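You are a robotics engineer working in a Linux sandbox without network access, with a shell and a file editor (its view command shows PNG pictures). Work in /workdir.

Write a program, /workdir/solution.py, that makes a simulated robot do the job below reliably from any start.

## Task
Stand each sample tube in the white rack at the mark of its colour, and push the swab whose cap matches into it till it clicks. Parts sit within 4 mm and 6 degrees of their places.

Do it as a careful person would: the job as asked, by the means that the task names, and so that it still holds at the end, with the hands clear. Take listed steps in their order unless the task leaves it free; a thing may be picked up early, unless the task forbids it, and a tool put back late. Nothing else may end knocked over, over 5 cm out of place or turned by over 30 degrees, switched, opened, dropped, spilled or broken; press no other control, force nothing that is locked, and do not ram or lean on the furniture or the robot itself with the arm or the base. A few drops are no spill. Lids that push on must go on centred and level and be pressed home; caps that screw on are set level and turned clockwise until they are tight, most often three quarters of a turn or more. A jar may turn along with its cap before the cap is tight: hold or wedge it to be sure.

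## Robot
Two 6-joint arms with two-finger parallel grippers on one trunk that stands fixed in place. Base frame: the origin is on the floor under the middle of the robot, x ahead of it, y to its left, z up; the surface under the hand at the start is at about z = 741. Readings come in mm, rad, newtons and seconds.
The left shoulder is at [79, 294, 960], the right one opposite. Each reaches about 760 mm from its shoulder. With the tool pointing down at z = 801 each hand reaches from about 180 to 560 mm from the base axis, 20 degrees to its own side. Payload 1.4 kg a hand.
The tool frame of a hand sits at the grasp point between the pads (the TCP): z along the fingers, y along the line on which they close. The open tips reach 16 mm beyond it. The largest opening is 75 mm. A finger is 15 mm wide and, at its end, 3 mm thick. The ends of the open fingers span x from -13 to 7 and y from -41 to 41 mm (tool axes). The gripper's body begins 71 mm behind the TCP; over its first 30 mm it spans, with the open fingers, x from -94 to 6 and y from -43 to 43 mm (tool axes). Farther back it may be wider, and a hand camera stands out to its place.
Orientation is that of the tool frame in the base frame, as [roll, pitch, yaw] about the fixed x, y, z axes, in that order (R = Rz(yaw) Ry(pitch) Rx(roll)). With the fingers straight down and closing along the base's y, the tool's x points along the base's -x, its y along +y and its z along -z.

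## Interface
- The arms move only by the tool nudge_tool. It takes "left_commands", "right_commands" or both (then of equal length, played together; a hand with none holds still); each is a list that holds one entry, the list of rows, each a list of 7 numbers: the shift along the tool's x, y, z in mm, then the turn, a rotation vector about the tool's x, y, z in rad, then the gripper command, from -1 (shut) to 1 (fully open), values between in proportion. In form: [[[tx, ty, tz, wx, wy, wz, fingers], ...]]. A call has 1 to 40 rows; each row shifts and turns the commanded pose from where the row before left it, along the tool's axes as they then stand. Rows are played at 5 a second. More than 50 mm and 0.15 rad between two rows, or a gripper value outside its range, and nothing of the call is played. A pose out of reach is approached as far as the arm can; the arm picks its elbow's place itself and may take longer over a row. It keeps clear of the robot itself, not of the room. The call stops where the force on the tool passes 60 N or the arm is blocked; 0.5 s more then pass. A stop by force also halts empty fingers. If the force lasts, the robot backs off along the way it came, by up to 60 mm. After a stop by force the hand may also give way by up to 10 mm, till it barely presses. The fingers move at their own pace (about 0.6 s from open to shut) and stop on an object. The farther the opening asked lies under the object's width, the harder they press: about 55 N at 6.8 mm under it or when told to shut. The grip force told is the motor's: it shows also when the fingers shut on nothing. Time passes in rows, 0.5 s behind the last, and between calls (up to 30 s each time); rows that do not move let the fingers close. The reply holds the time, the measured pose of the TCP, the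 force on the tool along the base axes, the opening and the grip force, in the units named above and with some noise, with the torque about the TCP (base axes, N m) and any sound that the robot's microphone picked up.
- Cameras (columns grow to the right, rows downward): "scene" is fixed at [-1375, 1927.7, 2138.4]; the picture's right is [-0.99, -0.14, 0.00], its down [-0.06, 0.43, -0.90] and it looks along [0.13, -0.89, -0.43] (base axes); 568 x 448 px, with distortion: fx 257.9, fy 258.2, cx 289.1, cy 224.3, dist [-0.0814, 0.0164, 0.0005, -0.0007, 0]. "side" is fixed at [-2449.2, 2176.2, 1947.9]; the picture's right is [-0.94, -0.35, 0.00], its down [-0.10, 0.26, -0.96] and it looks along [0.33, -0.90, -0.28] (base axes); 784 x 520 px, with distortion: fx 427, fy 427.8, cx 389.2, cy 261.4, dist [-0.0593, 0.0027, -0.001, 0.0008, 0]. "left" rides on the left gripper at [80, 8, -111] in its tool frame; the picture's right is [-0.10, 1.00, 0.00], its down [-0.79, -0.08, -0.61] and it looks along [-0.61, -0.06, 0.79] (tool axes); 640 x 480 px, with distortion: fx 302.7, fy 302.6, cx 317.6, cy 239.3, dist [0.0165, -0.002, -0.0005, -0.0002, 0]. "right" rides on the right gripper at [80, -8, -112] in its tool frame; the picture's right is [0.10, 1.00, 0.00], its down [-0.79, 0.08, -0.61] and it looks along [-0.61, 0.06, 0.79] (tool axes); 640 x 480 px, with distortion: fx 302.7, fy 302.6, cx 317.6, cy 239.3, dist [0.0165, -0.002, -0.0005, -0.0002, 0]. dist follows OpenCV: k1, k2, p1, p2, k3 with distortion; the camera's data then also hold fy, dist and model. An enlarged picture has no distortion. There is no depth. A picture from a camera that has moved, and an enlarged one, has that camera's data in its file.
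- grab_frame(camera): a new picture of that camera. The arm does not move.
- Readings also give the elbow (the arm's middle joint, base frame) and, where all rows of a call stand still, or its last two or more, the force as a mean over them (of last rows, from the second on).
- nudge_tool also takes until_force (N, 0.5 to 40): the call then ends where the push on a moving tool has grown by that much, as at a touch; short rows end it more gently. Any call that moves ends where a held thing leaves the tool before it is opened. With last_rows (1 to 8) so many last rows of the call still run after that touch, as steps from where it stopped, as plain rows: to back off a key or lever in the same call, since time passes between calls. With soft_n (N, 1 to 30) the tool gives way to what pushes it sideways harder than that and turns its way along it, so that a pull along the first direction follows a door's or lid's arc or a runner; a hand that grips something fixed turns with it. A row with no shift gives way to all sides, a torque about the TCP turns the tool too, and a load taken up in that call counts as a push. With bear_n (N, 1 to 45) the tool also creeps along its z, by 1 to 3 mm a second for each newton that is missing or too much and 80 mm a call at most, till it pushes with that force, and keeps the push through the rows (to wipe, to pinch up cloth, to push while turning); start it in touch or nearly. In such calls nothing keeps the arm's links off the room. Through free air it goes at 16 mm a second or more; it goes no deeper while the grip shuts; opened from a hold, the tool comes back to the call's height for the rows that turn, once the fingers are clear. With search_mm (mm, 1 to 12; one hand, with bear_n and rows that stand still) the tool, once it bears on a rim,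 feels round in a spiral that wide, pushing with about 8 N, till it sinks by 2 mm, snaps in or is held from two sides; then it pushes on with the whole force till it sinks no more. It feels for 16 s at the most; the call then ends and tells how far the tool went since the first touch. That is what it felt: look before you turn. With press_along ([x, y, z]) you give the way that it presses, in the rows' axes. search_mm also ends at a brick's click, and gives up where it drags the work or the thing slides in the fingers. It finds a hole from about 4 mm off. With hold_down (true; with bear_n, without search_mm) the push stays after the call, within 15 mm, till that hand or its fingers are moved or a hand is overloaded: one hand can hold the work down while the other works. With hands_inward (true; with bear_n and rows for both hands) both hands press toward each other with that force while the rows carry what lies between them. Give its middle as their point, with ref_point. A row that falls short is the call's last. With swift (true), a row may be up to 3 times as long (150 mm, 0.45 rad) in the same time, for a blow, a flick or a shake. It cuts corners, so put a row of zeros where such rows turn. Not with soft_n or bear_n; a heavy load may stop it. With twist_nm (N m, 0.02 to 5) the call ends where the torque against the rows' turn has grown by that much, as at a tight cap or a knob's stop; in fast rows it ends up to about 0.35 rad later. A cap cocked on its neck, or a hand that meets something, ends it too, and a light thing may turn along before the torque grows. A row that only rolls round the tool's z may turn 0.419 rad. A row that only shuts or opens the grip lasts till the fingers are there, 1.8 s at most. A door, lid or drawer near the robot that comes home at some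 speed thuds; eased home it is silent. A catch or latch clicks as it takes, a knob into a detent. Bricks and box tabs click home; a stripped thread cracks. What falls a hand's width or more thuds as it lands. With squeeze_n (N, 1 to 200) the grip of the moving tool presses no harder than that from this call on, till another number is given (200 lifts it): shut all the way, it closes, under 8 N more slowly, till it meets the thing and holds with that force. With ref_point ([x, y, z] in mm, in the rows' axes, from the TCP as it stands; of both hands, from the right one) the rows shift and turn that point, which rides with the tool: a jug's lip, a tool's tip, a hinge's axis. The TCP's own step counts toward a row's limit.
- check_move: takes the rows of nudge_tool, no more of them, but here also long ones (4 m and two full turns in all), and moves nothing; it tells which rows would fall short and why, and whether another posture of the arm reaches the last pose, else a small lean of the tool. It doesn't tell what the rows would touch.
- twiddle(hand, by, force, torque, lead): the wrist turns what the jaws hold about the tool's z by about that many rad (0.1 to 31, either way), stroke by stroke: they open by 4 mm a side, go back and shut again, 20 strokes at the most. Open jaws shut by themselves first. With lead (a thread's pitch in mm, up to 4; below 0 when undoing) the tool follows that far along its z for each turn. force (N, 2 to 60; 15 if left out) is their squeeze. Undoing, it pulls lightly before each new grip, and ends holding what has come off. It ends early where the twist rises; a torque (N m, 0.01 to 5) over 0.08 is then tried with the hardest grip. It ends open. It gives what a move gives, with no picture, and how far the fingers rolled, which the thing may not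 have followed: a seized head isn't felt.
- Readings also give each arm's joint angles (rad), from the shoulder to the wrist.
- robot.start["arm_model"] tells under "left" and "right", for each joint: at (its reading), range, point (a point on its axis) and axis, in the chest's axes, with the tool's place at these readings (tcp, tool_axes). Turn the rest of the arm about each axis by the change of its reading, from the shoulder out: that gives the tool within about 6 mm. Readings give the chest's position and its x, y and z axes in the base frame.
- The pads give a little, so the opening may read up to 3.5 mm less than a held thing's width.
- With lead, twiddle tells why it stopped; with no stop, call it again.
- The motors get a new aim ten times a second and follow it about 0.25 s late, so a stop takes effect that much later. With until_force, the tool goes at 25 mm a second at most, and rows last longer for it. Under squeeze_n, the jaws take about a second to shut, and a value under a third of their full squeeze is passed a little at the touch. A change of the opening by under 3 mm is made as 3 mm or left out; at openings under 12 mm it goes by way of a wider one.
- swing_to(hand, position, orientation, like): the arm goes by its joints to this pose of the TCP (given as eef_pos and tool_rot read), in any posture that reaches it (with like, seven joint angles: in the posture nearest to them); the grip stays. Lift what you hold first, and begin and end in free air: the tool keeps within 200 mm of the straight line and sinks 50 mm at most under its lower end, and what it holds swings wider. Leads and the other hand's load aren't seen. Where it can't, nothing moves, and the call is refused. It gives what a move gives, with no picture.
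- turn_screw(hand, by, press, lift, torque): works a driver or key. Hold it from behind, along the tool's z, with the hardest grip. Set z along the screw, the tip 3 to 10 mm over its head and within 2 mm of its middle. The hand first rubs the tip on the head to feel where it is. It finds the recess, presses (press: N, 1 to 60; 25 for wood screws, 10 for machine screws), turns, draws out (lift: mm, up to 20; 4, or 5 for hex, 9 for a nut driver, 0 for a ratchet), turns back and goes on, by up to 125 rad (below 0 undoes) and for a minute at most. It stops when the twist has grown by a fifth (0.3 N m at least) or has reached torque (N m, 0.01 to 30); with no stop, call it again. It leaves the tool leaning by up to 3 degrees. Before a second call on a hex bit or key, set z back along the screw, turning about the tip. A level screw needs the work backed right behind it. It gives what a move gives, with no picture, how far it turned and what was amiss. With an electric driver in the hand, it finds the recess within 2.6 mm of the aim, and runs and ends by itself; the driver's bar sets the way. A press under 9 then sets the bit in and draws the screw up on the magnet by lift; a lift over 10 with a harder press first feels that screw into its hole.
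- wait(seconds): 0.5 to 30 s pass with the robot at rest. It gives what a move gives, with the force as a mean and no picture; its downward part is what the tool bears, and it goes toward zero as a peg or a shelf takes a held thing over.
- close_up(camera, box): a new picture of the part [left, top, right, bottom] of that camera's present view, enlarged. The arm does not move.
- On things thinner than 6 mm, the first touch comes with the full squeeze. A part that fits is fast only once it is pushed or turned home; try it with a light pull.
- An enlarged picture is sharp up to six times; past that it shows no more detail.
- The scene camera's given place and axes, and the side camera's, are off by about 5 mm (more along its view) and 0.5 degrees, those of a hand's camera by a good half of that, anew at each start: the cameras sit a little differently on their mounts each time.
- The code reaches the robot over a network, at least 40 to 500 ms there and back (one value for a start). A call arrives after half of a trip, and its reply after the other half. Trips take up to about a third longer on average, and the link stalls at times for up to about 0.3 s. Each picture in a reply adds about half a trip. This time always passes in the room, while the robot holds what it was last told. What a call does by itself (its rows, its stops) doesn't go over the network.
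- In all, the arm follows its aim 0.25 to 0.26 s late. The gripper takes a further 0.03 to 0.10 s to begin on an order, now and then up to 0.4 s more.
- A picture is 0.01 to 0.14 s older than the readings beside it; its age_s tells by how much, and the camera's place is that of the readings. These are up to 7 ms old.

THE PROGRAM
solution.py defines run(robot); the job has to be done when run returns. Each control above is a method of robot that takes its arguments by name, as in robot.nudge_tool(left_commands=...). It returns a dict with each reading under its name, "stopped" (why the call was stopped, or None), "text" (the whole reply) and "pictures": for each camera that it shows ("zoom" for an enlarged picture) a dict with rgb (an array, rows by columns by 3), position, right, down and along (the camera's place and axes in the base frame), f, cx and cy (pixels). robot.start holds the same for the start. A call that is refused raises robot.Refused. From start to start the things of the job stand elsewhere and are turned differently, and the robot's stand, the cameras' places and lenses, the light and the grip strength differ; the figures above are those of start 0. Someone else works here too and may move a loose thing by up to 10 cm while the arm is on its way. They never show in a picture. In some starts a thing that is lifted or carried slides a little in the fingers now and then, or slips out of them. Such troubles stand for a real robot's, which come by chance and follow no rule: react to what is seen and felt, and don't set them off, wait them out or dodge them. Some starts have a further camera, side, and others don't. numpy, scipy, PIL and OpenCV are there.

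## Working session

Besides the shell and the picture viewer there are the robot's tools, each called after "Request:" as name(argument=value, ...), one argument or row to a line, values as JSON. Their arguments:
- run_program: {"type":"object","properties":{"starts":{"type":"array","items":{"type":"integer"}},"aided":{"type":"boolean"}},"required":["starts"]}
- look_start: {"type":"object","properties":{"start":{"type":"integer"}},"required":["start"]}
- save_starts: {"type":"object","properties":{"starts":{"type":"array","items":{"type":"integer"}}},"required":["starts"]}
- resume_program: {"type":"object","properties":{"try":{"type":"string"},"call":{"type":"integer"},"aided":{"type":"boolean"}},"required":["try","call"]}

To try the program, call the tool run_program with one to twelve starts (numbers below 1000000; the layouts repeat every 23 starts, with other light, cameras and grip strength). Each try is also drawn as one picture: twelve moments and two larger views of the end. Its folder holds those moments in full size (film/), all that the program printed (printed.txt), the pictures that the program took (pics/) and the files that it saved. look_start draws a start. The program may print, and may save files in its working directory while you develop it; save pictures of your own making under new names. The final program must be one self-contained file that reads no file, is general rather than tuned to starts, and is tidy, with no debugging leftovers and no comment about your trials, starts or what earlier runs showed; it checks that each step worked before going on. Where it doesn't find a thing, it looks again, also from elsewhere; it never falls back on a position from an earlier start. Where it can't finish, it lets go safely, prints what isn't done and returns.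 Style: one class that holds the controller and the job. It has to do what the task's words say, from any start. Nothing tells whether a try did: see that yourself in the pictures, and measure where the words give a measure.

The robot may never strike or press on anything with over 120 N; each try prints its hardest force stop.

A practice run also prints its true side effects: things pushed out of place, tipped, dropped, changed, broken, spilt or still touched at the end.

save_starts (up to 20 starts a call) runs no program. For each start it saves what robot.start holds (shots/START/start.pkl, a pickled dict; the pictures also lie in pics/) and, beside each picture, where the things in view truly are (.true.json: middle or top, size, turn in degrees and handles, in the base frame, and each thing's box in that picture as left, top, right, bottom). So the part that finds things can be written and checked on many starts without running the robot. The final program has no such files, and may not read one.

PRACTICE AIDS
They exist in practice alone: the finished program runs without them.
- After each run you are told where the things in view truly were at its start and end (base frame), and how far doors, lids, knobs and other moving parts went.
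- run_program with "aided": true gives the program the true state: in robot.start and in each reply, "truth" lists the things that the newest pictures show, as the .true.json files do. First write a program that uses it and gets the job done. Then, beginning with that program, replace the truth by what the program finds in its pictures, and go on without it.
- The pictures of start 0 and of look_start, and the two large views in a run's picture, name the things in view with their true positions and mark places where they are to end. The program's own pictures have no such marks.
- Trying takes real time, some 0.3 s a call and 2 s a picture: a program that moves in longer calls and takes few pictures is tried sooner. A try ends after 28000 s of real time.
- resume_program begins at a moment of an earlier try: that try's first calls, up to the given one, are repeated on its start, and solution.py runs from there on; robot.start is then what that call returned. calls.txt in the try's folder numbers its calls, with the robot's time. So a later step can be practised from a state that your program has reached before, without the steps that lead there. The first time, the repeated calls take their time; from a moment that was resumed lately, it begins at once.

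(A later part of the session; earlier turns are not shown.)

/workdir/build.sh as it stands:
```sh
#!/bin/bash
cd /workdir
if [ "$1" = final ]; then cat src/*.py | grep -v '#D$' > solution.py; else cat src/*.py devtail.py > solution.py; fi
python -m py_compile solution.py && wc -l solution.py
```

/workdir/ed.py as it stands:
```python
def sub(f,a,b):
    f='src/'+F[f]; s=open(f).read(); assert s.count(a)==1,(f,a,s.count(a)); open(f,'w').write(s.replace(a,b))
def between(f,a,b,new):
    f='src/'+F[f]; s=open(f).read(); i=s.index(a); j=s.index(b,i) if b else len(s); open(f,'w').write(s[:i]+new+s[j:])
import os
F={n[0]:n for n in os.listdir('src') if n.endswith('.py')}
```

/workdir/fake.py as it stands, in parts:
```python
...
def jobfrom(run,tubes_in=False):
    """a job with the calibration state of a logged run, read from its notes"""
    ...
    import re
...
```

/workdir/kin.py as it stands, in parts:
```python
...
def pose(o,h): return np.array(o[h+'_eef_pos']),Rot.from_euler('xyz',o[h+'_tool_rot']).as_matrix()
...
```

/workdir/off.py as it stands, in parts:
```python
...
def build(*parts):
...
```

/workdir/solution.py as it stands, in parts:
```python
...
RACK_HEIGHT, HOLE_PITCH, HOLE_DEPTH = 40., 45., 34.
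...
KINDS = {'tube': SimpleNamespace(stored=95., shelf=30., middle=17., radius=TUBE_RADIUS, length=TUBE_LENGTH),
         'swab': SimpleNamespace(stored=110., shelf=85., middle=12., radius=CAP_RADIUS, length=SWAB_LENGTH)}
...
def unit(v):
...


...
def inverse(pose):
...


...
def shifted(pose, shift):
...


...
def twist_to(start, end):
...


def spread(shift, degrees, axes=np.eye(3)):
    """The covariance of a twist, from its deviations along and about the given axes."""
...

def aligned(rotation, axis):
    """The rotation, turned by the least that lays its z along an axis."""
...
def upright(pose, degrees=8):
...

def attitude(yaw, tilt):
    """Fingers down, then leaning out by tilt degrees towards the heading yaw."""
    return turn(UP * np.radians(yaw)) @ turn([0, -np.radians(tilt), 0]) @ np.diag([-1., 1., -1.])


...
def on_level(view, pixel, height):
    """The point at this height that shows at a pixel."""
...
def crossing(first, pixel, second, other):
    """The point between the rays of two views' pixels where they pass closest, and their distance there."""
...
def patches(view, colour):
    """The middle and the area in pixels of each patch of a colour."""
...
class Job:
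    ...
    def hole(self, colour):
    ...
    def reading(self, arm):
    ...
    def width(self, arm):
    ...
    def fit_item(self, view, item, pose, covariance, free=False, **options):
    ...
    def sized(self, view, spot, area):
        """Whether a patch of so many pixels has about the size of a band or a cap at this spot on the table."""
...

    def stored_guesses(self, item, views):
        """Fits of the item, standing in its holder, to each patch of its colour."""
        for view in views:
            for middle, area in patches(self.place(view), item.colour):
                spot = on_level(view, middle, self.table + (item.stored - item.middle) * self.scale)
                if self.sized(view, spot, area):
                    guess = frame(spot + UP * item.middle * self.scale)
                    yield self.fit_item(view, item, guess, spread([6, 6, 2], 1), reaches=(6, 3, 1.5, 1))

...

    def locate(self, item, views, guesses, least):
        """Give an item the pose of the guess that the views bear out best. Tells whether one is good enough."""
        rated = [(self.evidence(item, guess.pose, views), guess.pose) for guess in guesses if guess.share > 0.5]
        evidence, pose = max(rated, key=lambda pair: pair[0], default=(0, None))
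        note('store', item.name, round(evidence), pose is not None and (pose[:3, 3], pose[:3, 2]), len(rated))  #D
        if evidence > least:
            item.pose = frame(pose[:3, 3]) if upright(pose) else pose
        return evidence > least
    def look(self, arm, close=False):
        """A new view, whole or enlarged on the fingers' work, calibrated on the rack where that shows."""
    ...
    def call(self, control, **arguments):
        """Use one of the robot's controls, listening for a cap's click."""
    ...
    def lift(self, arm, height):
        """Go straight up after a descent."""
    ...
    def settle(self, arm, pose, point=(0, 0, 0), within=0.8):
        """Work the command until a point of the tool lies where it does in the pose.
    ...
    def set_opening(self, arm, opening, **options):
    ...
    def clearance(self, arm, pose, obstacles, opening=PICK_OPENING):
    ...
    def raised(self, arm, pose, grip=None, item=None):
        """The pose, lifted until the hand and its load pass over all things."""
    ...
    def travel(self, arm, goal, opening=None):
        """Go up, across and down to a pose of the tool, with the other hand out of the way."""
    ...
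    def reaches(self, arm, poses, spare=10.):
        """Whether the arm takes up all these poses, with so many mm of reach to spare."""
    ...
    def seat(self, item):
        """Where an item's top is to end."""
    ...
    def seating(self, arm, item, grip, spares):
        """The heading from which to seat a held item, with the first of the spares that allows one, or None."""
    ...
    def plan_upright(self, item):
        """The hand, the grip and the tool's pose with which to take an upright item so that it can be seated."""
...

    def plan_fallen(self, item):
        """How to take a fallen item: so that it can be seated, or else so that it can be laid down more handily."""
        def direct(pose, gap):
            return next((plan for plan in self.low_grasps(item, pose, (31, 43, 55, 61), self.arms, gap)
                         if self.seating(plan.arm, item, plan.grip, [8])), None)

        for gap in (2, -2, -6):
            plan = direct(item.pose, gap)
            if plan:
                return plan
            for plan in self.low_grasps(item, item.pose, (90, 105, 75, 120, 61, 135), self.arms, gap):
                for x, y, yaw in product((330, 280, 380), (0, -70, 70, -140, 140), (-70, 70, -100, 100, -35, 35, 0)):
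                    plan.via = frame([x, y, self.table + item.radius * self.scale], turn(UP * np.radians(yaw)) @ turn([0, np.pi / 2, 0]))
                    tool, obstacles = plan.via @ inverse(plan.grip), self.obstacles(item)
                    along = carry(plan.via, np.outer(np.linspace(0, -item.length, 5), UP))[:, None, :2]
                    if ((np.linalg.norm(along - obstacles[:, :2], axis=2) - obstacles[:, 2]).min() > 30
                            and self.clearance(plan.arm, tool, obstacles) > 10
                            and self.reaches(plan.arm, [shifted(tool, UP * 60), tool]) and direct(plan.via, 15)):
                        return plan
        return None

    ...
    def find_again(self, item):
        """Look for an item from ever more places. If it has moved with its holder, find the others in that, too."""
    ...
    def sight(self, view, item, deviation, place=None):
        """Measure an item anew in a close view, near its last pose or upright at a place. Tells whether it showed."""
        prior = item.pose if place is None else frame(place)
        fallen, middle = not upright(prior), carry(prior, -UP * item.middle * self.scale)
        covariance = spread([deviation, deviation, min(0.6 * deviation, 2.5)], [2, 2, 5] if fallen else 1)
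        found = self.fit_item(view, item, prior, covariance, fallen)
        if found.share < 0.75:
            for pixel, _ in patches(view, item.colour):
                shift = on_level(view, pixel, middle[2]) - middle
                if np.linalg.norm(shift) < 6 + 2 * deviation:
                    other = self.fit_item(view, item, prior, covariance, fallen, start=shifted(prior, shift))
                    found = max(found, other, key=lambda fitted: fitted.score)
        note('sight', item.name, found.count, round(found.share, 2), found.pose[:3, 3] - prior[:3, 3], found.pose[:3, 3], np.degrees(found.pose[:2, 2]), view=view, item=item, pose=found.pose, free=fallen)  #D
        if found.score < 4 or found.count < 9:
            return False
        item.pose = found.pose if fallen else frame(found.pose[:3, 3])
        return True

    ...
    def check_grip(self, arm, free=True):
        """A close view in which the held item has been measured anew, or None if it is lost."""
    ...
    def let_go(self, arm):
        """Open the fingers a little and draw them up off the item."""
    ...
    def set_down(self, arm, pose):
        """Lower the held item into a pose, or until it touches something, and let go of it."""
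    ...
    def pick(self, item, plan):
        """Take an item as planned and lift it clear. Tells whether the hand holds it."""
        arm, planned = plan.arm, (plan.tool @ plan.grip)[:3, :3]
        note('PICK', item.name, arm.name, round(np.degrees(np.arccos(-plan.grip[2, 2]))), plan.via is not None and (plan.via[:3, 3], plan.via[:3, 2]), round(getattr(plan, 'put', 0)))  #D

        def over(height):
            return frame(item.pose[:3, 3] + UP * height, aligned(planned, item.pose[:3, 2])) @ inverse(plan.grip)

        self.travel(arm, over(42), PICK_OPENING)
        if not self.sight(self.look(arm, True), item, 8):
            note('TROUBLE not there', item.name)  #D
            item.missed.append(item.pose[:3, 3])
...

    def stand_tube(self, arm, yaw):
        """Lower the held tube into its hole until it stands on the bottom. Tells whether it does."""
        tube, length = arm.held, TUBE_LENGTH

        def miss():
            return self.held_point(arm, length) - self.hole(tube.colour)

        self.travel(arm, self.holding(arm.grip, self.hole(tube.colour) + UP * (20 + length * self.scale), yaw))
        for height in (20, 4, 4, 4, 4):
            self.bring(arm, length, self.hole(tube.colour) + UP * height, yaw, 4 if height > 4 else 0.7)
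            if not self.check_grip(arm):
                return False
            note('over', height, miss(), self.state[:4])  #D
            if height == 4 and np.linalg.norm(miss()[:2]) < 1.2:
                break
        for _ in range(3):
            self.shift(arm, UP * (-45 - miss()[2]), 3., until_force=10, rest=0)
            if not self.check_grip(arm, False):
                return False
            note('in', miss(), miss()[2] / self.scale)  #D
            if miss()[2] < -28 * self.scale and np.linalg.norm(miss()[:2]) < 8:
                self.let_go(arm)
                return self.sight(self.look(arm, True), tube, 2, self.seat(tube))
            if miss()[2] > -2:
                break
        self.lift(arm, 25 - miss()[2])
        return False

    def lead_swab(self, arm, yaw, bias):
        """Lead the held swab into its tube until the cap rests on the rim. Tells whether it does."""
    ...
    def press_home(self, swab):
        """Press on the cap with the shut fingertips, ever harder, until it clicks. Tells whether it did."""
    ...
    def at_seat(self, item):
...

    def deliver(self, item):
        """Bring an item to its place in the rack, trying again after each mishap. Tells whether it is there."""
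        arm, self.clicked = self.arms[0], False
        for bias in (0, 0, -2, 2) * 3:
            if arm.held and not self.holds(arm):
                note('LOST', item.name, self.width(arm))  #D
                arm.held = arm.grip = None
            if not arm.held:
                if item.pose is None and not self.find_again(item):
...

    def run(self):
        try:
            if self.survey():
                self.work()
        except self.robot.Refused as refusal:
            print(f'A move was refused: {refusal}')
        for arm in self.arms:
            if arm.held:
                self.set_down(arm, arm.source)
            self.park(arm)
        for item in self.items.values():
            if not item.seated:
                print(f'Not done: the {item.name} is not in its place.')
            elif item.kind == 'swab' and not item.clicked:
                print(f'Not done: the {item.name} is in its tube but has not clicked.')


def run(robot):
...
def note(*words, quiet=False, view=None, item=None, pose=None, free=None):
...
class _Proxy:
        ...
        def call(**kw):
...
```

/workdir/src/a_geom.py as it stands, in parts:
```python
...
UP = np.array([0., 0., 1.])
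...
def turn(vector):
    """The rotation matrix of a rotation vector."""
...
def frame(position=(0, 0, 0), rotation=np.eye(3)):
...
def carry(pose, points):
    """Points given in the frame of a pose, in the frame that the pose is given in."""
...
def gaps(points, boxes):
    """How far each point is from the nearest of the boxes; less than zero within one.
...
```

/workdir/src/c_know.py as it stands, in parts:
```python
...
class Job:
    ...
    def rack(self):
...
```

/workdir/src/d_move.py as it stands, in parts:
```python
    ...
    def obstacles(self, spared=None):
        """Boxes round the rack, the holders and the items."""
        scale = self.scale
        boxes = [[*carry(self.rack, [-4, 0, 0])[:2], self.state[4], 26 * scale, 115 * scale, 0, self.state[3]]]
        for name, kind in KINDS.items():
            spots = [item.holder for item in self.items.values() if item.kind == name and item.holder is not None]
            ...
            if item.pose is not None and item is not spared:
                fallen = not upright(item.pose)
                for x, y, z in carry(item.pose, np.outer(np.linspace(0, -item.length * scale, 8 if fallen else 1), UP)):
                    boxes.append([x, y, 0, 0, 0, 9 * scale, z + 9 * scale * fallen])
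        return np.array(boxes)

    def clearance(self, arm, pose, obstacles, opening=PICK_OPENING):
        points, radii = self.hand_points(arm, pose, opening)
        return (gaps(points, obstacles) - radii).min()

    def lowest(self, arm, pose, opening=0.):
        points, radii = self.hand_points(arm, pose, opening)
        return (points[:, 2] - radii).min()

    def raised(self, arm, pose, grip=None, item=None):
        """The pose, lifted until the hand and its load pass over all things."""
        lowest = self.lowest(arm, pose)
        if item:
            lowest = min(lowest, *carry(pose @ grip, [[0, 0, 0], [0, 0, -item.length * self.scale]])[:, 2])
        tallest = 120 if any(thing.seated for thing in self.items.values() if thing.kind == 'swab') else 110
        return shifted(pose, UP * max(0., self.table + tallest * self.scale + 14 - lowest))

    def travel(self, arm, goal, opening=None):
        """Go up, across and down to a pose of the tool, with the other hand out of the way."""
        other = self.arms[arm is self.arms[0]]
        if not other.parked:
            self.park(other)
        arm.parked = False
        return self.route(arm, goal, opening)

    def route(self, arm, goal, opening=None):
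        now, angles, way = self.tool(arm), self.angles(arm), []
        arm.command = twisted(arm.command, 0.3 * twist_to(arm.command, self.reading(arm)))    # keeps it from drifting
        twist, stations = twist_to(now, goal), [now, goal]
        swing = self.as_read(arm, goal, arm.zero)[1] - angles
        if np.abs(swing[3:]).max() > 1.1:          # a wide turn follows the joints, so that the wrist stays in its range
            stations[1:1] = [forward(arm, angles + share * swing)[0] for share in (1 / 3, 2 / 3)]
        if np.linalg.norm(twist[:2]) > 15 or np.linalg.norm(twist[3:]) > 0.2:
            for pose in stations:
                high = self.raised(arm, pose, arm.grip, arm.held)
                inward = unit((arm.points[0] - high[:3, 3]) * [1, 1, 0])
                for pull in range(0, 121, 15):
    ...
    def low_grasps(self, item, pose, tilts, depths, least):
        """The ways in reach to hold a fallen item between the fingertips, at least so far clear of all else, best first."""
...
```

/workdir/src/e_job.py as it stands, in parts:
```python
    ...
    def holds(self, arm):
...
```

View /workdir/tmp/s.png

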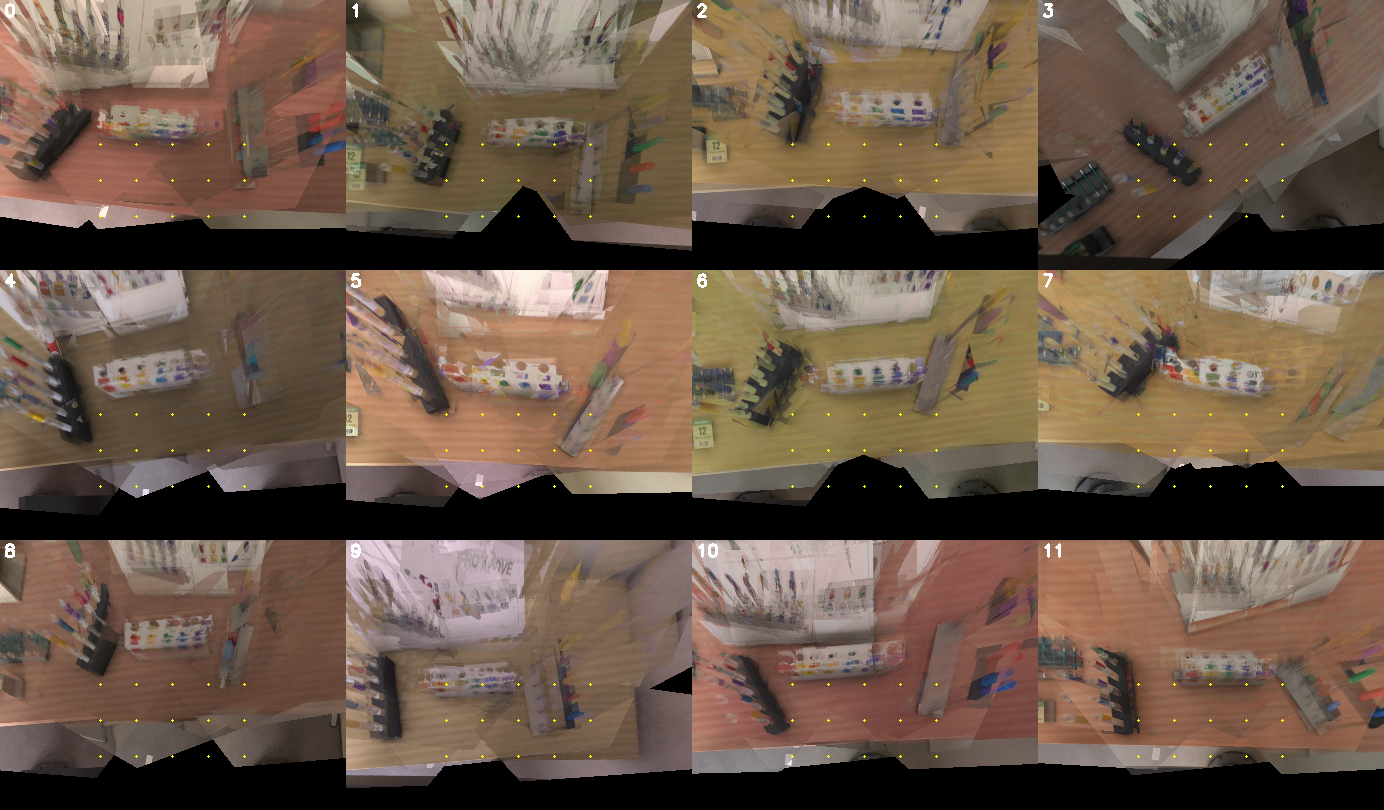

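```bash
cd /workdir && cat > t32.py <<'E'
exec(open('fake.py').read())
for n in (77,72,75,78,80,74):
  job=jobfrom(f'015_start{n}',True); it=job.items['swab','yellow']; print(n,job.state[:5])
  obstacles=job.obstacles(it);along = np.outer(np.linspace(0, -it.length, 5), UP)
  for x,y in product((-110,),(0,-60,60)):
    out=[]
    for yaw in range(-180,180,20):
        place=job.rack@frame([x, y, (it.radius-40) * job.scale], turn(UP * np.radians(yaw)) @ turn([0, np.pi / 2, 0]))@frame(UP*40)
        g=round(gaps(carry(place, along), obstacles).min())
        if g<15: continue
        P=list(job.low_grasps(it,place,(43,49,55,61),it.holds[:1],8))
        if P: out.append(f"{yaw}:{g}/"+''.join(sorted({p.arm.name[0] for p in P}))+str(min(p.info[0] for p in P)))
    print('  ',x,y,*out)
E
python t32.py
```

```text
77 [  0.93 535.    38.88 781.74   0.07]
   -110 0 -160:22/l49 -140:33/l49 80:75/l49 140:33/r49 160:22/r49
   -110 -60 -160:22/l49 -140:33/l61 80:28/l49 120:50/r55 140:33/r49 160:22/r49
   -110 60 -160:22/l49 -140:33/l49 -120:51/l49 -80:75/r49 160:22/r49
72 [  1.01 522.02 -59.38 774.18   0.66]
   -110 0 -140:31/r49 80:59/r61 100:69/r61 120:48/r49 160:20/l49
   -110 -60 100:21/r49 160:20/l55
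   -110 60 -180:16/l55 -140:31/r55 -120:48/r55 -100:43/r61 -80:41/r55 120:48/r49 160:20/l49
75 [  1.01 496.39 -12.94 772.64   0.1 ]
   -110 0 -180:17/l49 -160:20/l49 -140:31/l55 -120:48/l61 80:73/l49 100:68/r61 120:48/r49 140:31/r49 160:20/r49
   -110 -60 -180:17/l49 -160:20/l49 -140:31/l55 120:20/r49 140:31/r49 160:20/r49
   -110 60 -180:17/l55 -160:20/l49 -140:31/l49 -120:48/l55 -80:73/r49 60:60/l61 80:73/l55 120:48/r55 140:31/r49 160:20/r49
78 [  0.96 416.73 107.67 770.     0.06]
   -110 0 -180:18/lr49 -160:22/l49 -140:33/l49 -120:49/l49 -100:70/l55 -80:74/l61 80:74/l49 100:70/l49 140:33/r61 160:22/r49
   -110 -60 -180:18/lr49 -160:22/l49 -140:33/l49 -120:49/l61 80:69/l49 120:50/r61 140:33/r49 160:22/r49
   -110 60 -180:18/lr49 -160:22/l49 -140:33/l49 -120:50/l49 -100:71/l49 -80:74/l55 60:61/l61 80:74/l61 100:70/l61 160:22/r55
80 [  0.93 423.67 -18.9  776.84  -0.01]
   -110 0 -180:18/lr49 -160:22/l49 -140:33/l49 -80:75/r49 80:75/l49 120:50/r55 140:33/r49 160:22/r49
   -110 -60 -180:18/lr49 -160:22/l49 -140:33/l61 100:72/r61 120:51/r49 140:33/r49 160:22/r49
   -110 60 -180:18/lr49 -160:22/l49 -140:33/l49 -120:51/l49 -80:75/r49 60:62/l61 140:33/r49 160:22/r49
74 [  1.09 464.26  -8.13 779.83  -0.04]
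   -110 0 -160:18/l49 -140:29/l49 120:46/r55 140:29/r49 160:18/r49
   -110 -60 -160:18/l55 80:22/l49 100:35/r55 120:46/r49 140:29/r49 160:18/r49
   -110 60 -160:18/l49 -140:29/l49 -120:27/l49 -100:30/l55 140:29/r55 160:18/r49
```

```bash
cd /workdir && python - <<'E'
from ed import *
between('d',"    def plan_fallen(",None,'''    def direct_grasp(self, item, pose, least):
        """A way to take a fallen item from which it can be turned upright and seated, or None."""
        plans = (plan for tilt in (31, 42, 53, 58, 63) for plan in self.low_grasps(item, pose, [tilt], item.holds[:1], least))
        return next((plan for plan in plans if self.seating(plan.arm, item, plan.grip, [8])), None)

    def handy_places(self, item):
        """Free poses on the table before the rack in which a lying item has a direct grasp."""
        obstacles, along = self.obstacles(item), np.outer(np.linspace(0, -item.length, 5), UP)
        for y, yaw in product((0, -45, 45), (-145, 145, -80, 80, -130, 130, -160, 160)):
            middle = self.rack @ frame([-115, y, (item.radius - RACK_HEIGHT) * self.scale])
            poses = [middle @ frame(rotation=lying(np.radians(yaw + off))) @ frame(UP * 35) for off in (0, -6, 6)]
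            if gaps(carry(poses[0], along), obstacles).min() > 18 and all(self.direct_grasp(item, pose, 8) for pose in poses[1:]):
                yield poses[0]

    def plan_fallen(self, item):
        """How to take a fallen item: so that it can be seated, or else so that it can be laid down more handily."""
        plan, obstacles = self.direct_grasp(item, item.pose, 3), self.obstacles(item)
        if plan:
            return plan
        places = list(islice(self.handy_places(item), 6))
        for plan in self.low_grasps(item, item.pose, (*range(-135, -44, 15), *range(45, 136, 15)), item.holds, -6):
            for place in places:
                plan.via = place @ frame(rotation=turn(UP * np.pi * (plan.grip[2, 0] < 0)))
                tool = plan.via @ inverse(plan.grip)
                if (self.clearance(plan.arm, tool, obstacles) > 10 and self.lowest(plan.arm, tool) > self.table - 2
                        and self.reaches(plan.arm, [shifted(tool, UP * 45), tool])):
                    return plan
        return None

''')
sub('a',"def attitude(yaw, tilt):",'''def lying(yaw, rise=0.):
    """The rotation of an item whose top points along the heading yaw, so many rad over the level."""
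    return turn(UP * yaw) @ turn([0, np.pi / 2 - rise, 0])


def attitude(yaw, tilt):''')
between('c',"    def stored_guesses(","    def locate(",'''    def loose_patches(self, view, item):
        """The patches of an item's colour, but for the rack's marks and the other item of that colour."""
        known = self.hole(item.colour) + self.scale * np.array([[-21, 0, 0], [-30, 0, -11]]) @ self.rack[:3, :3].T
        for other in self.items.values():
            if other is not item and other.colour == item.colour and other.pose is not None:
                known = np.vstack([known, carry(other.pose, -UP * other.middle * self.scale)])
        eye = self.place(view).camera[:3, 3]
        return [(middle, area) for middle, area in patches(view, item.colour)
                if np.linalg.norm(np.cross(known - eye, unit(on_level(view, middle, 0) - eye)), axis=1).min() > 10]

    def stored_guesses(self, item, views):
        """Fits of the item, standing in its holder, to each patch of its colour."""
        for view in views:
            for middle, area in self.loose_patches(view, item):
                spot = on_level(view, middle, self.table + (item.stored - item.middle) * self.scale)
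                if self.sized(view, spot, area):
                    guess = frame(spot + UP * item.middle * self.scale)
                    yield self.fit_item(view, item, guess, spread([6, 6, 2], 1), reaches=(6, 3, 1.5, 1))

    def stray_fit(self, view, item, spot):
        """The best fit of an item, standing, leaning or lying, whose colour has its middle at a spot."""
        height = spot[2] - self.table - item.radius * self.scale
        steep = np.arcsin(np.clip(height / (item.length - item.middle) / self.scale, 0, 1))
        rises = [0., -0.25, -0.5, steep] if height < 15 else [0., steep, 0.5 * steep, np.pi / 2]
        guesses = [frame(spot - UP * height * (height < 6), lying(yaw, rise)) @ frame(UP * item.middle * self.scale)
                   for rise in rises for yaw in np.arange(0, 2 * np.pi, 0.2 / (np.cos(rise) + 0.01))]
        fits = [self.fit_item(view, item, guess, spread([4, 4, 2], [3, 3, 8]), not upright(guess), reaches=(5, 2.5, 1.5, 1))
                for guess in guesses]
        return max(fits, key=lambda found: found.score - 3 * (found.pose[2, 2] < -0.15))

    def stray_guesses(self, item, views):
        """Fits of the item to each patch of its colour that the newest view shares with another."""
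        newest, spots = views[-1], []
        for other in views[:-1]:
            for (a, area), (b, other_area) in product(self.loose_patches(newest, item), self.loose_patches(other, item)):
                spot, gap = crossing(newest, a, other, b)
                if (gap < 8 and self.sized(newest, spot, area) and self.sized(other, spot, other_area)
                        and all(np.linalg.norm(spot - known) > 10 for known in spots)):
                    spots.append(spot)
                    yield from (self.stray_fit(view, item, spot) for view in (newest, other))

    def evidence(self, item, pose, views):
        """How strongly the views speak for a pose of an item; less so where a close look has missed it."""
        fits = [self.fit_item(view, item, pose, spread([3, 3, 1.5], 1 if upright(pose) else 2), not upright(pose), reaches=(4, 2, 1))
                for view in views]
        misses = sum(np.linalg.norm(pose[:3, 3] - place) < 25 for place in item.missed)
        return sum(found.count * max(found.share - 0.5, 0) for found in fits) / (1 + misses)

''')
between('e',"        if found.share < 0.75:\n            for pixel","        note('sight'","""        if found.share < 0.75:
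            for pixel, _ in self.loose_patches(view, item):
                shift = on_level(view, pixel, middle[2]) - middle
                if np.linalg.norm(shift) < 6 + 2 * deviation * (1 + fallen):
                    others = [self.fit_item(view, item, prior, covariance, fallen, start=shifted(prior, shift))]
                    others += [self.stray_fit(view, item, middle + shift)] if fallen and deviation > 3 else []
                    found = max(found, *others, key=lambda fitted: fitted.score)
""")
between('e',"        def over(height):","    def stand_tube(",'''        fallen = not upright(item.pose)
        back = -plan.tool[:3, 2] if fallen else UP

        def over(height):
            return frame(item.pose[:3, 3] + back * height, aligned(planned, item.pose[:3, 2])) @ inverse(plan.grip)

        self.travel(arm, over(42), plan.opening)
        if not self.sight(self.look(arm, True), item, 8):
            note('TROUBLE not there', item.name)  #D
            item.missed.append(item.pose[:3, 3])
            item.pose = None
            return False
        item.seated = self.at_seat(item)
        if item.seated or fallen and np.linalg.norm(twist_to(plan.tool, over(0)) * [1, 1, 1, 60, 60, 60]) > 16:
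            note('TROUBLE elsewhere', item.name)  #D
            return False
        self.settle(arm, over(30), within=1.5)
        if fallen and self.sight(self.look(arm, True), item, 2):
            self.settle(arm, over(16), within=1.)
        self.shift(arm, (over(2) - self.tool(arm))[:3, 3], 5., until_force=14)
        seen = self.sight(self.look(arm, True), item, 1.5) or fallen
        if not seen or (self.tool(arm) - over(0))[:3, 3] @ back > 9:
            note('TROUBLE at grasp', item.name, seen, (self.tool(arm) - over(0))[:3, 3])  #D
            self.shift(arm, 40 * back)
            return False
        self.settle(arm, over(0), within=1.5 if fallen else 0.8)
        arm.held, arm.grip, arm.source = item, inverse(self.tool(arm)) @ item.pose, item.pose
        self.set_opening(arm, 0., squeeze_n=30 if item.kind == 'tube' else 50)
        if not self.holds(arm):
            note('TROUBLE no hold', item.name, self.width(arm))  #D
            self.let_go(arm)
            return False
        arm.grip[1, 3], item.pose = 0., None
        if fallen:
            self.shift(arm, 25 * back + 30 * UP)
        else:
            self.lift(arm, (self.raised(arm, self.tool(arm), arm.grip, item) - self.tool(arm))[2, 3])
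        return True

''')
between('e',"    def deliver(","    def run(self)",'''    def fetch(self, item):
        """One try to get an item into a hand so that it can be seated. Gives the arm that holds it, or None."""
        plan = self.plan_upright(item) if upright(item.pose) else self.plan_fallen(item)
        if plan is None:
            note('TROUBLE no plan', item.name)  #D
            item.missed.append(item.pose[:3, 3])
            item.pose = None
        if plan is None or not self.pick(item, plan):
            item.failures += 1
        elif plan.via is None or not self.holds(plan.arm):
            return plan.arm
        else:
            rotation = (plan.via @ inverse(plan.grip) @ plan.arm.grip)[:3, :3]
            self.set_down(plan.arm, frame(plan.via[:3, 3], aligned(rotation, plan.via[:3, 2])))
        return None

    def deliver(self, item):
        """Bring an item to its place in the rack, trying again after each mishap."""
        arm, self.clicked = None, False
        for bias in (0, 0, -2, 2) * 3:
            if arm is None:
                if item.seated or item.pose is None and not self.find_again(item):
                    return
                arm = self.fetch(item)
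                if arm is None:
                    continue
            self.check_grip(arm)
            heading = self.holds(arm) and self.seating(arm, item, arm.grip, (15, 5, -5, -20))
            if heading:
                item.seated = self.stand_tube(arm, heading[0]) if item.kind == 'tube' else self.lead_swab(arm, heading[0], bias)
                item.clicked = self.clicked
                if item.seated:
                    return
                item.pose = None
            elif self.holds(arm):
                self.set_down(arm, arm.source)
            note('TROUBLE finish', item.name, bool(heading))  #D
            if not (arm.held and self.holds(arm)):
                note('LOST', item.name, self.width(arm))  #D
                arm.held = arm.grip = None
                arm = None
        if arm:
            self.set_down(arm, arm.source)

    def work(self):
        """All tubes, then all swabs, each kind from the near end of its holder on; then the clicks."""
        for kind, arm in zip(KINDS, self.arms):
            items = [item for item in self.items.values() if item.kind == kind and not item.seated]
            items.sort(key=lambda item: np.inf if item.pose is None else np.linalg.norm(item.pose[:3, 3] - arm.points[0]))
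            for item in items:
                if kind == 'tube' or self.items['tube', item.colour].seated:
                    self.deliver(item)
        for colour in self.order:
            swab = self.items['swab', colour]
            if swab.seated and not swab.clicked:
                swab.clicked = any(self.press_home(swab) for _ in range(3))

''')
sub('e',"round(getattr(plan, 'put', 0)))","round(getattr(plan, 'put', 0)), getattr(plan, 'info', ''))")
E
cat > inject.py <<'E'

# ---- injected drops
_N0=Job.nudge; _INJ={}
def _nudge(self, arm, rows, **options):
    if not _INJ:
        rng=np.random.default_rng(int(abs(self.robot.start['left_eef_pos'][0]*10+self.robot.start['pictures']['left']['f']*100))+SEED)
        keys=list(self.items); chosen=list(rng.permutation(5)[:NDROP])+list(5+rng.permutation(5)[:NDROP])
        for i,k in enumerate(keys): _INJ[k]=rng.uniform(0.1,1) if i in chosen else None
    item=arm.held; key=item and (item.kind,item.colour)
    if item and _INJ[key] is not None and arm.opening==0 and self.holds(arm):
        if not hasattr(item,'left'): item.left=_INJ[key]*(170+np.linalg.norm((self.seat(item)-arm.source[:3,3])[:2]))
        for i,row in enumerate(rows):
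            item.left-=np.linalg.norm(row[:3])
            if item.left<0:
                _INJ[key]=None; g=(self.width(arm)+5)/37.5-1
                cmd=[[*map(float,r),-1. if j<i else g] for j,r in enumerate(rows)]
                self.reply=self.call('nudge_tool',**{f'{arm.name}_commands':[cmd]},**options); ok=not self.reply['stopped'] and 'stopped in row' not in self.reply['text']
                item.last=self.reading(arm)[:2,3]
                self.reply=self.call('nudge_tool',**{f'{arm.name}_commands':[[[0.]*6+[-1.]]*4]})
                note('DROP',item.name,self.reading(arm)[:3,3],i,len(rows))
                return ok
    return _N0(self,arm,rows,**options)
Job.nudge=_nudge
Job.press_home=lambda self,swab: True
E
cat > binj.sh <<'E'
#!/bin/bash
cd /workdir; ./build.sh; echo "NDROP,SEED=${1:-2},${2:-0}" >> solution.py; cat inject.py >> solution.py
E
chmod +x binj.sh; cat > t34.py <<'E'
exec(open('fake.py').read())
job=jobfrom('014_start57',True); it=job.items['swab','yellow']
it.pose=frame([375.4,-111.1,746],aligned(np.eye(3),unit(np.array([0.12,-0.99,-0.04]))))
t=time.time(); p=job.plan_fallen(it); print(time.time()-t,p and (p.arm.name,p.info,p.via[:3,2:].T))
rng=np.random.default_rng(1)
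for n in (77,72,78,74):
    job=jobfrom(f'015_start{n}',True); res=[]; t=time.time()
    for k in range(14):
        it=job.items[('swab','tube')[k%2],'yellow']; keep=it.pose
        while True:
            it.pose=job.rack@frame([rng.uniform(-150,60),rng.uniform(-250,250),(it.radius-40)*job.scale],lying(rng.uniform(0,6.3)))
            if gaps(carry(it.pose,np.outer(np.linspace(0,-it.length,9),UP)),job.obstacles(it)).min()>9: break
        p=job.plan_fallen(it); res.append('NONE'+str((inverse(job.rack)@it.pose)[:2,2:].T.round(1).tolist()) if p is None else ('D' if p.via is None else 'V')+str(p.info[0])+':'+str(round(min(p.info[-1],9)))); it.pose=keep
    print(n,round(time.time()-t),*res)
E
./binj.sh; python t34.py
```

```text
1278 solution.py
0.8648684024810791 ('right', (-90, 8, 195, 7, np.float64(3.6)), array([[ -0.82,  -0.57,   0.  ],
       [278.75, -38.29, 746.29]]))
77 11 V-75:9 V-90:9 V-90:6 V-105:9 V105:9 D53:9 D58:4 V90:0 D53:9 D53:4 NONE[[-1.0, 0.1], [52.4, -174.7]] V90:-5 V-90:9 V-90:9
72 66 V-90:9 V-90:9 V75:-6 V-60:-6 V105:8 V-90:9 V105:3 NONE[[-0.3, 0.9], [40.1, -241.6]] V-75:9 V-90:9 D58:5 V-90:8 V90:9 V-90:9
78 13 V105:1 V105:9 V-90:9 D53:9 V-90:9 V105:7 V-105:5 V120:9 D53:9 V-75:9 V90:9 V-90:9 D53:9 V-90:9
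74 9 V-105:-2 D53:9 V-90:7 V90:9 V105:-3 V90:9 D53:7 D63:5 D53:3 D53:9 V-90:9 D53:9 NONE[[-0.1, 1.0], [37.3, -40.4]] V-90:9
```

Request:
run_program(
  starts=[72,74,77,78,80,92],
)

```text
start 72: the program ran to its end; ended at 864 s after 470 calls; force stops 2, the hardest at 71 N; side effects: none; picture: runs/017_start72/film.png
truly, at the start (base frame, mm): red banded tube middle [387.0, 152.0, 786.0], turned -33.0 degrees; yellow banded tube middle [318.0, 46.0, 786.0], turned -33.0 degrees; green banded tube middle [410.0, 187.0, 786.0], turned -33.0 degrees; blue banded tube middle [341.0, 81.0, 786.0], turned -33.0 degrees; purple banded tube middle [364.0, 117.0, 786.0], turned -33.0 degrees; red capped swab middle [534.0, -231.0, 794.0], turned -70.0 degrees; green capped swab middle [573.0, -217.0, 794.0], turned -70.0 degrees; blue capped swab middle [494.0, -245.0, 794.0], turned -70.0 degrees; grey tube block middle [364.0, 117.0, 750.0], turned -33.0 degrees; teal swab middle [290.0, 280.0, 751.0], turned 39.0 degrees; teal swab middle [273.0, 300.0, 751.0], turned 39.0 degrees; oil stained swab middle [257.0, 320.0, 751.0], turned 39.0 degrees; teal swab middle [240.0, 341.0, 751.0], turned 39.0 degrees; swab rest middle [240.0, 341.0, 743.0], turned -51.0 degrees
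truly, at the end (base frame, mm): red banded tube middle [459.0, 23.0, 787.0], turned 5.0 degrees; yellow banded tube middle [487.0, -13.0, 787.0], turned -44.0 degrees; green banded tube middle [515.0, -47.0, 787.0], turned -37.0 degrees; blue banded tube middle [544.0, -83.0, 787.0], turned 134.0 degrees; purple banded tube middle [572.0, -118.0, 787.0], turned -55.0 degrees; red capped swab middle [459.0, 23.0, 806.0], turned -25.0 degrees; yellow capped swab middle [486.0, -13.0, 806.0], turned -130.0 degrees; green capped swab middle [515.0, -48.0, 807.0], turned -53.0 degrees; blue capped swab middle [545.0, -82.0, 806.0], turned -52.0 degrees; purple capped swab middle [572.0, -118.0, 806.0], turned -55.0 degrees; grey tube block middle [364.0, 118.0, 750.0], turned -35.0 degrees; travel case leaflet middle [299.0, 664.0, 869.0], turned -51.0 degrees; swab stand middle [574.0, -222.0, 778.0], turned -67.0 degrees
done: 10 ['[38 75s] TROUBLE finish blue tube True', '[38 75s] LOST blue tube 0.0', '[49 101s] TROUBLE elsewhere blue tube', '[52 112s] TROUBLE elsewhere blue tube', '[78 167s] TROUBLE at grasp blue tube True [ 14.47 ', '[196 386s] TROUBLE finish green tube True']

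start 74: the program ran to its end; ended at 1318 s after 667 calls; force stops 1, the hardest at 65 N; side effects: none; picture: runs/017_start74/film.png
truly, at the start (base frame, mm): red banded tube middle [525.0, 241.0, 792.0], turned -66.0 degrees; yellow banded tube middle [401.0, 185.0, 792.0], turned -66.0 degrees; green banded tube middle [566.0, 260.0, 792.0], turned -66.0 degrees; blue banded tube middle [442.0, 204.0, 792.0], turned -66.0 degrees; purple banded tube middle [483.0, 222.0, 792.0], turned -66.0 degrees; red capped swab middle [358.0, -183.0, 801.0], turned -122.0 degrees; green capped swab middle [396.0, -208.0, 801.0], turned -122.0 degrees; blue capped swab middle [320.0, -159.0, 801.0], turned -122.0 degrees; purple capped swab middle [435.0, -232.0, 801.0], turned -122.0 degrees; swab stand middle [396.0, -208.0, 783.0], turned -122.0 degrees; label card middle [361.0, 491.0, 768.0], turned -91.0 degrees; label block middle [376.0, 491.0, 753.0], turned -91.0 degrees; teal swab middle [503.0, 473.0, 752.0], turned -1.0 degrees; teal swab middle [503.0, 498.0, 752.0], turned -1.0 degrees; oil stained swab middle [502.0, 449.0, 752.0], turned -1.0 degrees; teal swab middle [504.0, 523.0, 752.0], turned -1.0 degrees
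truly, at the end (base frame, mm): red banded tube middle [466.0, 96.0, 793.0], turned -63.0 degrees; yellow banded tube middle [465.0, 48.0, 793.0], turned -57.0 degrees; green banded tube middle [741.0, 272.0, 747.0], turned 177.0 degrees; blue banded tube middle [463.0, -50.0, 793.0], turned -60.0 degrees; purple banded tube middle [624.0, -99.0, 747.0], turned 178.0 degrees; red capped swab middle [466.0, 96.0, 813.0], turned -113.0 degrees; yellow capped swab middle [443.0, -226.0, 749.0], turned -83.0 degrees; green capped swab middle [321.0, -257.0, 801.0], turned -157.0 degrees; blue capped swab middle [463.0, -50.0, 814.0], turned -72.0 degrees; purple capped swab middle [338.0, -299.0, 801.0], turned -158.0 degrees; swab stand middle [320.0, -257.0, 783.0], turned -158.0 degrees; label card middle [361.0, 491.0, 768.0], turned -91.0 degrees; label block middle [376.0, 491.0, 753.0], turned -91.0 degrees; teal swab middle [501.0, 399.0, 752.0], turned -1.0 degrees; grey tube block middle [485.0, 221.0, 754.0], turned -65.0 degrees; teal swab middle [502.0, 424.0, 752.0], turned -1.0 degrees
Not done: the green tube is not in its place.
Not done: the purple tube is not in its place.
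Not done: the yellow swab is not in its place.
Not done: the green swab is not in its place.
Not done: the purple swab is not in its place.
done: 5 ['[108 194s] TROUBLE finish purple tube True', '[108 194s] LOST purple tube 0.0', '[116 209s] TROUBLE no plan purple tube', '[122 220s] TROUBLE no plan purple tube', '[131 237s] TROUBLE no plan purple tube', '[140 253s] TROUBLE no plan purple tube']

start 77: the program ran to its end; ended at 1077 s after 492 calls; force stops 0; side effects: none; picture: runs/017_start77/film.png
truly, at the start (base frame, mm): red banded tube middle [578.0, 211.0, 795.0], turned -109.0 degrees; yellow banded tube middle [468.0, 248.0, 795.0], turned -109.0 degrees; green banded tube middle [615.0, 198.0, 795.0], turned -109.0 degrees; blue banded tube middle [505.0, 236.0, 795.0], turned -109.0 degrees; purple banded tube middle [541.0, 223.0, 795.0], turned -109.0 degrees; red capped swab middle [457.0, -152.0, 803.0], turned -103.0 degrees; green capped swab middle [495.0, -160.0, 803.0], turned -103.0 degrees; blue capped swab middle [420.0, -143.0, 803.0], turned -103.0 degrees; purple capped swab middle [533.0, -169.0, 803.0], turned -103.0 degrees; label card middle [390.0, 511.0, 780.0], turned -87.0 degrees; label block middle [405.0, 512.0, 764.0], turned -87.0 degrees; teal swab middle [533.0, 503.0, 764.0], turned 3.0 degrees; oil stained swab middle [534.0, 477.0, 764.0], turned 3.0 degrees; teal swab middle [531.0, 529.0, 764.0], turned 3.0 degrees; teal swab middle [535.0, 451.0, 764.0], turned 3.0 degrees; teal swab middle [530.0, 554.0, 764.0], turned 3.0 degrees
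truly, at the end (base frame, mm): red banded tube middle [521.0, 111.0, 796.0], turned -110.0 degrees; yellow banded tube middle [524.0, 69.0, 796.0], turned -105.0 degrees; green banded tube middle [526.0, 27.0, 796.0], turned -88.0 degrees; blue banded tube middle [528.0, -14.0, 796.0], turned -104.0 degrees; purple banded tube middle [530.0, -56.0, 796.0], turned -154.0 degrees; red capped swab middle [521.0, 111.0, 815.0], turned -65.0 degrees; yellow capped swab middle [524.0, 69.0, 815.0], turned -99.0 degrees; green capped swab middle [526.0, 27.0, 815.0], turned -106.0 degrees; blue capped swab middle [528.0, -14.0, 815.0], turned -23.0 degrees; purple capped swab middle [530.0, -55.0, 815.0], turned -5.0 degrees; label card middle [390.0, 511.0, 780.0], turned -87.0 degrees; label block middle [405.0, 512.0, 764.0], turned -87.0 degrees; swab stand middle [496.0, -161.0, 789.0], turned -103.0 degrees; grey tube block middle [548.0, 222.0, 763.0], turned -108.0 degrees; swab rest middle [533.0, 503.0, 756.0], turned -87.0 degrees
done: 10 ['[92 201s] TROUBLE finish purple tube True', '[92 201s] LOST purple tube 0.0', '[144 325s] TROUBLE finish red tube False', '[144 325s] LOST red tube 0.0', '[206 459s] TROUBLE finish blue swab True', '[206 459s] LOST blue swab 0.0']

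start 78: the program ran to its end; ended at 816 s after 581 calls; force stops 0; side effects: tube yellow on the floor; picture: runs/017_start78/film.png
truly, at the start (base frame, mm): red banded tube middle [390.0, 357.0, 783.0], turned -84.0 degrees; yellow banded tube middle [271.0, 345.0, 783.0], turned -84.0 degrees; green banded tube middle [430.0, 361.0, 783.0], turned -84.0 degrees; blue banded tube middle [311.0, 349.0, 783.0], turned -84.0 degrees; purple banded tube middle [350.0, 353.0, 783.0], turned -84.0 degrees; red capped swab middle [348.0, -91.0, 791.0], turned -79.0 degrees; yellow capped swab middle [466.0, -68.0, 791.0], turned -79.0 degrees; green capped swab middle [388.0, -84.0, 791.0], turned -79.0 degrees; blue capped swab middle [309.0, -99.0, 791.0], turned -79.0 degrees; purple capped swab middle [427.0, -76.0, 791.0], turned -79.0 degrees; grey tube block middle [350.0, 353.0, 749.0], turned -84.0 degrees; swab stand middle [388.0, -84.0, 776.0], turned -79.0 degrees; teal swab middle [398.0, 522.0, 751.0], turned 5.0 degrees; teal swab middle [396.0, 545.0, 751.0], turned 5.0 degrees; oil stained swab middle [394.0, 569.0, 750.0], turned 5.0 degrees; label card middle [250.0, 596.0, 765.0], turned -85.0 degrees
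truly, at the end (base frame, mm): red banded tube middle [394.0, 202.0, 784.0], turned -100.0 degrees; yellow banded tube middle [-717.0, 822.0, 3.0], turned -49.0 degrees; green banded tube middle [401.0, 117.0, 784.0], turned -101.0 degrees; blue banded tube middle [405.0, 74.0, 784.0], turned -100.0 degrees; purple banded tube middle [408.0, 30.0, 784.0], turned -83.0 degrees; red capped swab middle [394.0, 202.0, 803.0], turned -29.0 degrees; yellow capped swab middle [467.0, -68.0, 791.0], turned -78.0 degrees; green capped swab middle [401.0, 117.0, 803.0], turned -36.0 degrees; blue capped swab middle [299.0, 100.0, 745.0], turned -129.0 degrees; purple capped swab middle [408.0, 30.0, 803.0], turned -95.0 degrees; grey tube block middle [356.0, 355.0, 749.0], turned -84.0 degrees; teal swab middle [398.0, 522.0, 751.0], turned 5.0 degrees; label card middle [250.0, 596.0, 765.0], turned -85.0 degrees; teal swab middle [396.0, 545.0, 751.0], turned 5.0 degrees; label block middle [265.0, 597.0, 750.0], turned -85.0 degrees; swab stand middle [388.0, -84.0, 776.0], turned -78.0 degrees
Not done: the yellow tube is not in its place.
Not done: the yellow swab is not in its place.
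Not done: the blue swab is not in its place.
done: 7 ['[38 71s] TROUBLE finish yellow tube True', '[38 71s] LOST yellow tube 0.0', '[173 289s] TROUBLE finish purple tube True', '[173 289s] LOST purple tube 0.0', '[231 386s] TROUBLE finish blue swab True', '[231 386s] LOST blue swab 0.0']

start 80: the program ran to its end; ended at 1564 s after 901 calls; force stops 0; side effects: none; picture: runs/017_start80/film.png
truly, at the start (base frame, mm): red banded tube middle [387.0, 232.0, 786.0], turned -84.0 degrees; yellow banded tube middle [271.0, 220.0, 786.0], turned -84.0 degrees; green banded tube middle [426.0, 236.0, 786.0], turned -84.0 degrees; blue banded tube middle [310.0, 224.0, 786.0], turned -84.0 degrees; purple banded tube middle [348.0, 228.0, 786.0], turned -84.0 degrees; red capped swab middle [331.0, -264.0, 793.0], turned -57.0 degrees; yellow capped swab middle [428.0, -200.0, 793.0], turned -57.0 degrees; green capped swab middle [363.0, -243.0, 793.0], turned -57.0 degrees; blue capped swab middle [298.0, -286.0, 793.0], turned -57.0 degrees; purple capped swab middle [396.0, -222.0, 793.0], turned -57.0 degrees; grey tube block middle [348.0, 228.0, 753.0], turned -84.0 degrees; teal swab middle [458.0, 377.0, 755.0], turned 0.0 degrees; swab stand middle [363.0, -243.0, 779.0], turned -57.0 degrees; teal swab middle [458.0, 404.0, 755.0], turned 0.0 degrees; oil stained swab middle [458.0, 430.0, 755.0], turned 0.0 degrees; label card middle [316.0, 472.0, 770.0], turned -90.0 degrees
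truly, at the end (base frame, mm): red banded tube middle [427.0, 65.0, 786.0], turned -78.0 degrees; yellow banded tube middle [99.0, -140.0, 54.0], turned -79.0 degrees; green banded tube middle [428.0, -18.0, 787.0], turned -88.0 degrees; blue banded tube middle [428.0, -60.0, 786.0], turned -85.0 degrees; purple banded tube middle [428.0, -102.0, 786.0], turned -126.0 degrees; yellow capped swab middle [429.0, -200.0, 793.0], turned -57.0 degrees; green capped swab middle [325.0, -18.0, 749.0], turned -56.0 degrees; blue capped swab middle [382.0, -213.0, 753.0], turned -112.0 degrees; purple capped swab middle [428.0, -101.0, 805.0], turned -45.0 degrees; swab stand middle [364.0, -242.0, 779.0], turned -57.0 degrees; label card middle [316.0, 472.0, 770.0], turned -90.0 degrees; label block middle [331.0, 472.0, 754.0], turned -90.0 degrees; grey tube block middle [354.0, 226.0, 753.0], turned -84.0 degrees; swab rest middle [458.0, 457.0, 747.0], turned -90.0 degrees
Not done: the yellow tube is not in its place.
Not done: the yellow swab is not in its place.
Not done: the green swab is not in its place.
Not done: the blue swab is not in its place.
done: 6 ['[40 75s] TROUBLE finish yellow tube True', '[40 75s] LOST yellow tube 0.0', '[63 116s] TROUBLE elsewhere yellow tube', '[63 116s] TROUBLE no plan yellow tube', '[95 175s] TROUBLE no plan yellow tube', '[120 221s] TROUBLE no plan yellow tube']

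start 92: the program ran to its end; ended at 893 s after 434 calls; force stops 0; side effects: none; picture: runs/017_start92/film.png
truly, at the start (base frame, mm): red banded tube middle [429.0, 282.0, 791.0], turned -127.0 degrees; yellow banded tube middle [328.0, 359.0, 791.0], turned -127.0 degrees; green banded tube middle [462.0, 256.0, 791.0], turned -127.0 degrees; blue banded tube middle [362.0, 334.0, 791.0], turned -127.0 degrees; purple banded tube middle [395.0, 308.0, 791.0], turned -127.0 degrees; red capped swab middle [362.0, -188.0, 800.0], turned -84.0 degrees; yellow capped swab middle [488.0, -176.0, 800.0], turned -84.0 degrees; green capped swab middle [404.0, -184.0, 800.0], turned -84.0 degrees; blue capped swab middle [320.0, -192.0, 800.0], turned -84.0 degrees; purple capped swab middle [446.0, -180.0, 800.0], turned -84.0 degrees; grey tube block middle [395.0, 308.0, 756.0], turned -127.0 degrees; swab stand middle [404.0, -184.0, 783.0], turned -84.0 degrees; teal swab middle [497.0, 455.0, 756.0], turned -5.0 degrees; sample swab leaflet middle [645.0, 119.0, 874.0], turned -85.0 degrees; teal swab middle [499.0, 480.0, 756.0], turned -5.0 degrees; label card middle [363.0, 558.0, 771.0], turned -95.0 degrees
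truly, at the end (base frame, mm): red banded tube middle [260.0, 156.0, 749.0], turned 72.0 degrees; yellow banded tube middle [437.0, 106.0, 792.0], turned -140.0 degrees; green banded tube middle [434.0, 60.0, 792.0], turned -134.0 degrees; blue banded tube middle [430.0, 15.0, 792.0], turned -150.0 degrees; purple banded tube middle [426.0, -30.0, 792.0], turned -144.0 degrees; red capped swab middle [362.0, -188.0, 800.0], turned -84.0 degrees; yellow capped swab middle [437.0, 106.0, 812.0], turned -74.0 degrees; green capped swab middle [434.0, 60.0, 812.0], turned 150.0 degrees; blue capped swab middle [430.0, 15.0, 812.0], turned -96.0 degrees; purple capped swab middle [426.0, -30.0, 812.0], turned -93.0 degrees; grey tube block middle [399.0, 308.0, 756.0], turned -128.0 degrees; swab stand middle [404.0, -183.0, 783.0], turned -84.0 degrees; label card middle [363.0, 558.0, 771.0], turned -95.0 degrees; label block middle [378.0, 557.0, 756.0], turned -95.0 degrees; swab rest middle [503.0, 532.0, 748.0], turned -95.0 degrees; teal swab middle [509.0, 608.0, 756.0], turned -5.0 degrees
Not done: the red tube is not in its place.
Not done: the red swab is not in its place.
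done: 8 ['[40 90s] TROUBLE finish yellow tube True', '[40 90s] LOST yellow tube 0.0', '[122 266s] TROUBLE finish red tube False', '[122 266s] LOST red tube 0.0', '[155 324s] TROUBLE at grasp red tube True [-10.74 ', '[173 346s] TROUBLE at grasp red tube True [-10.43 ']
```

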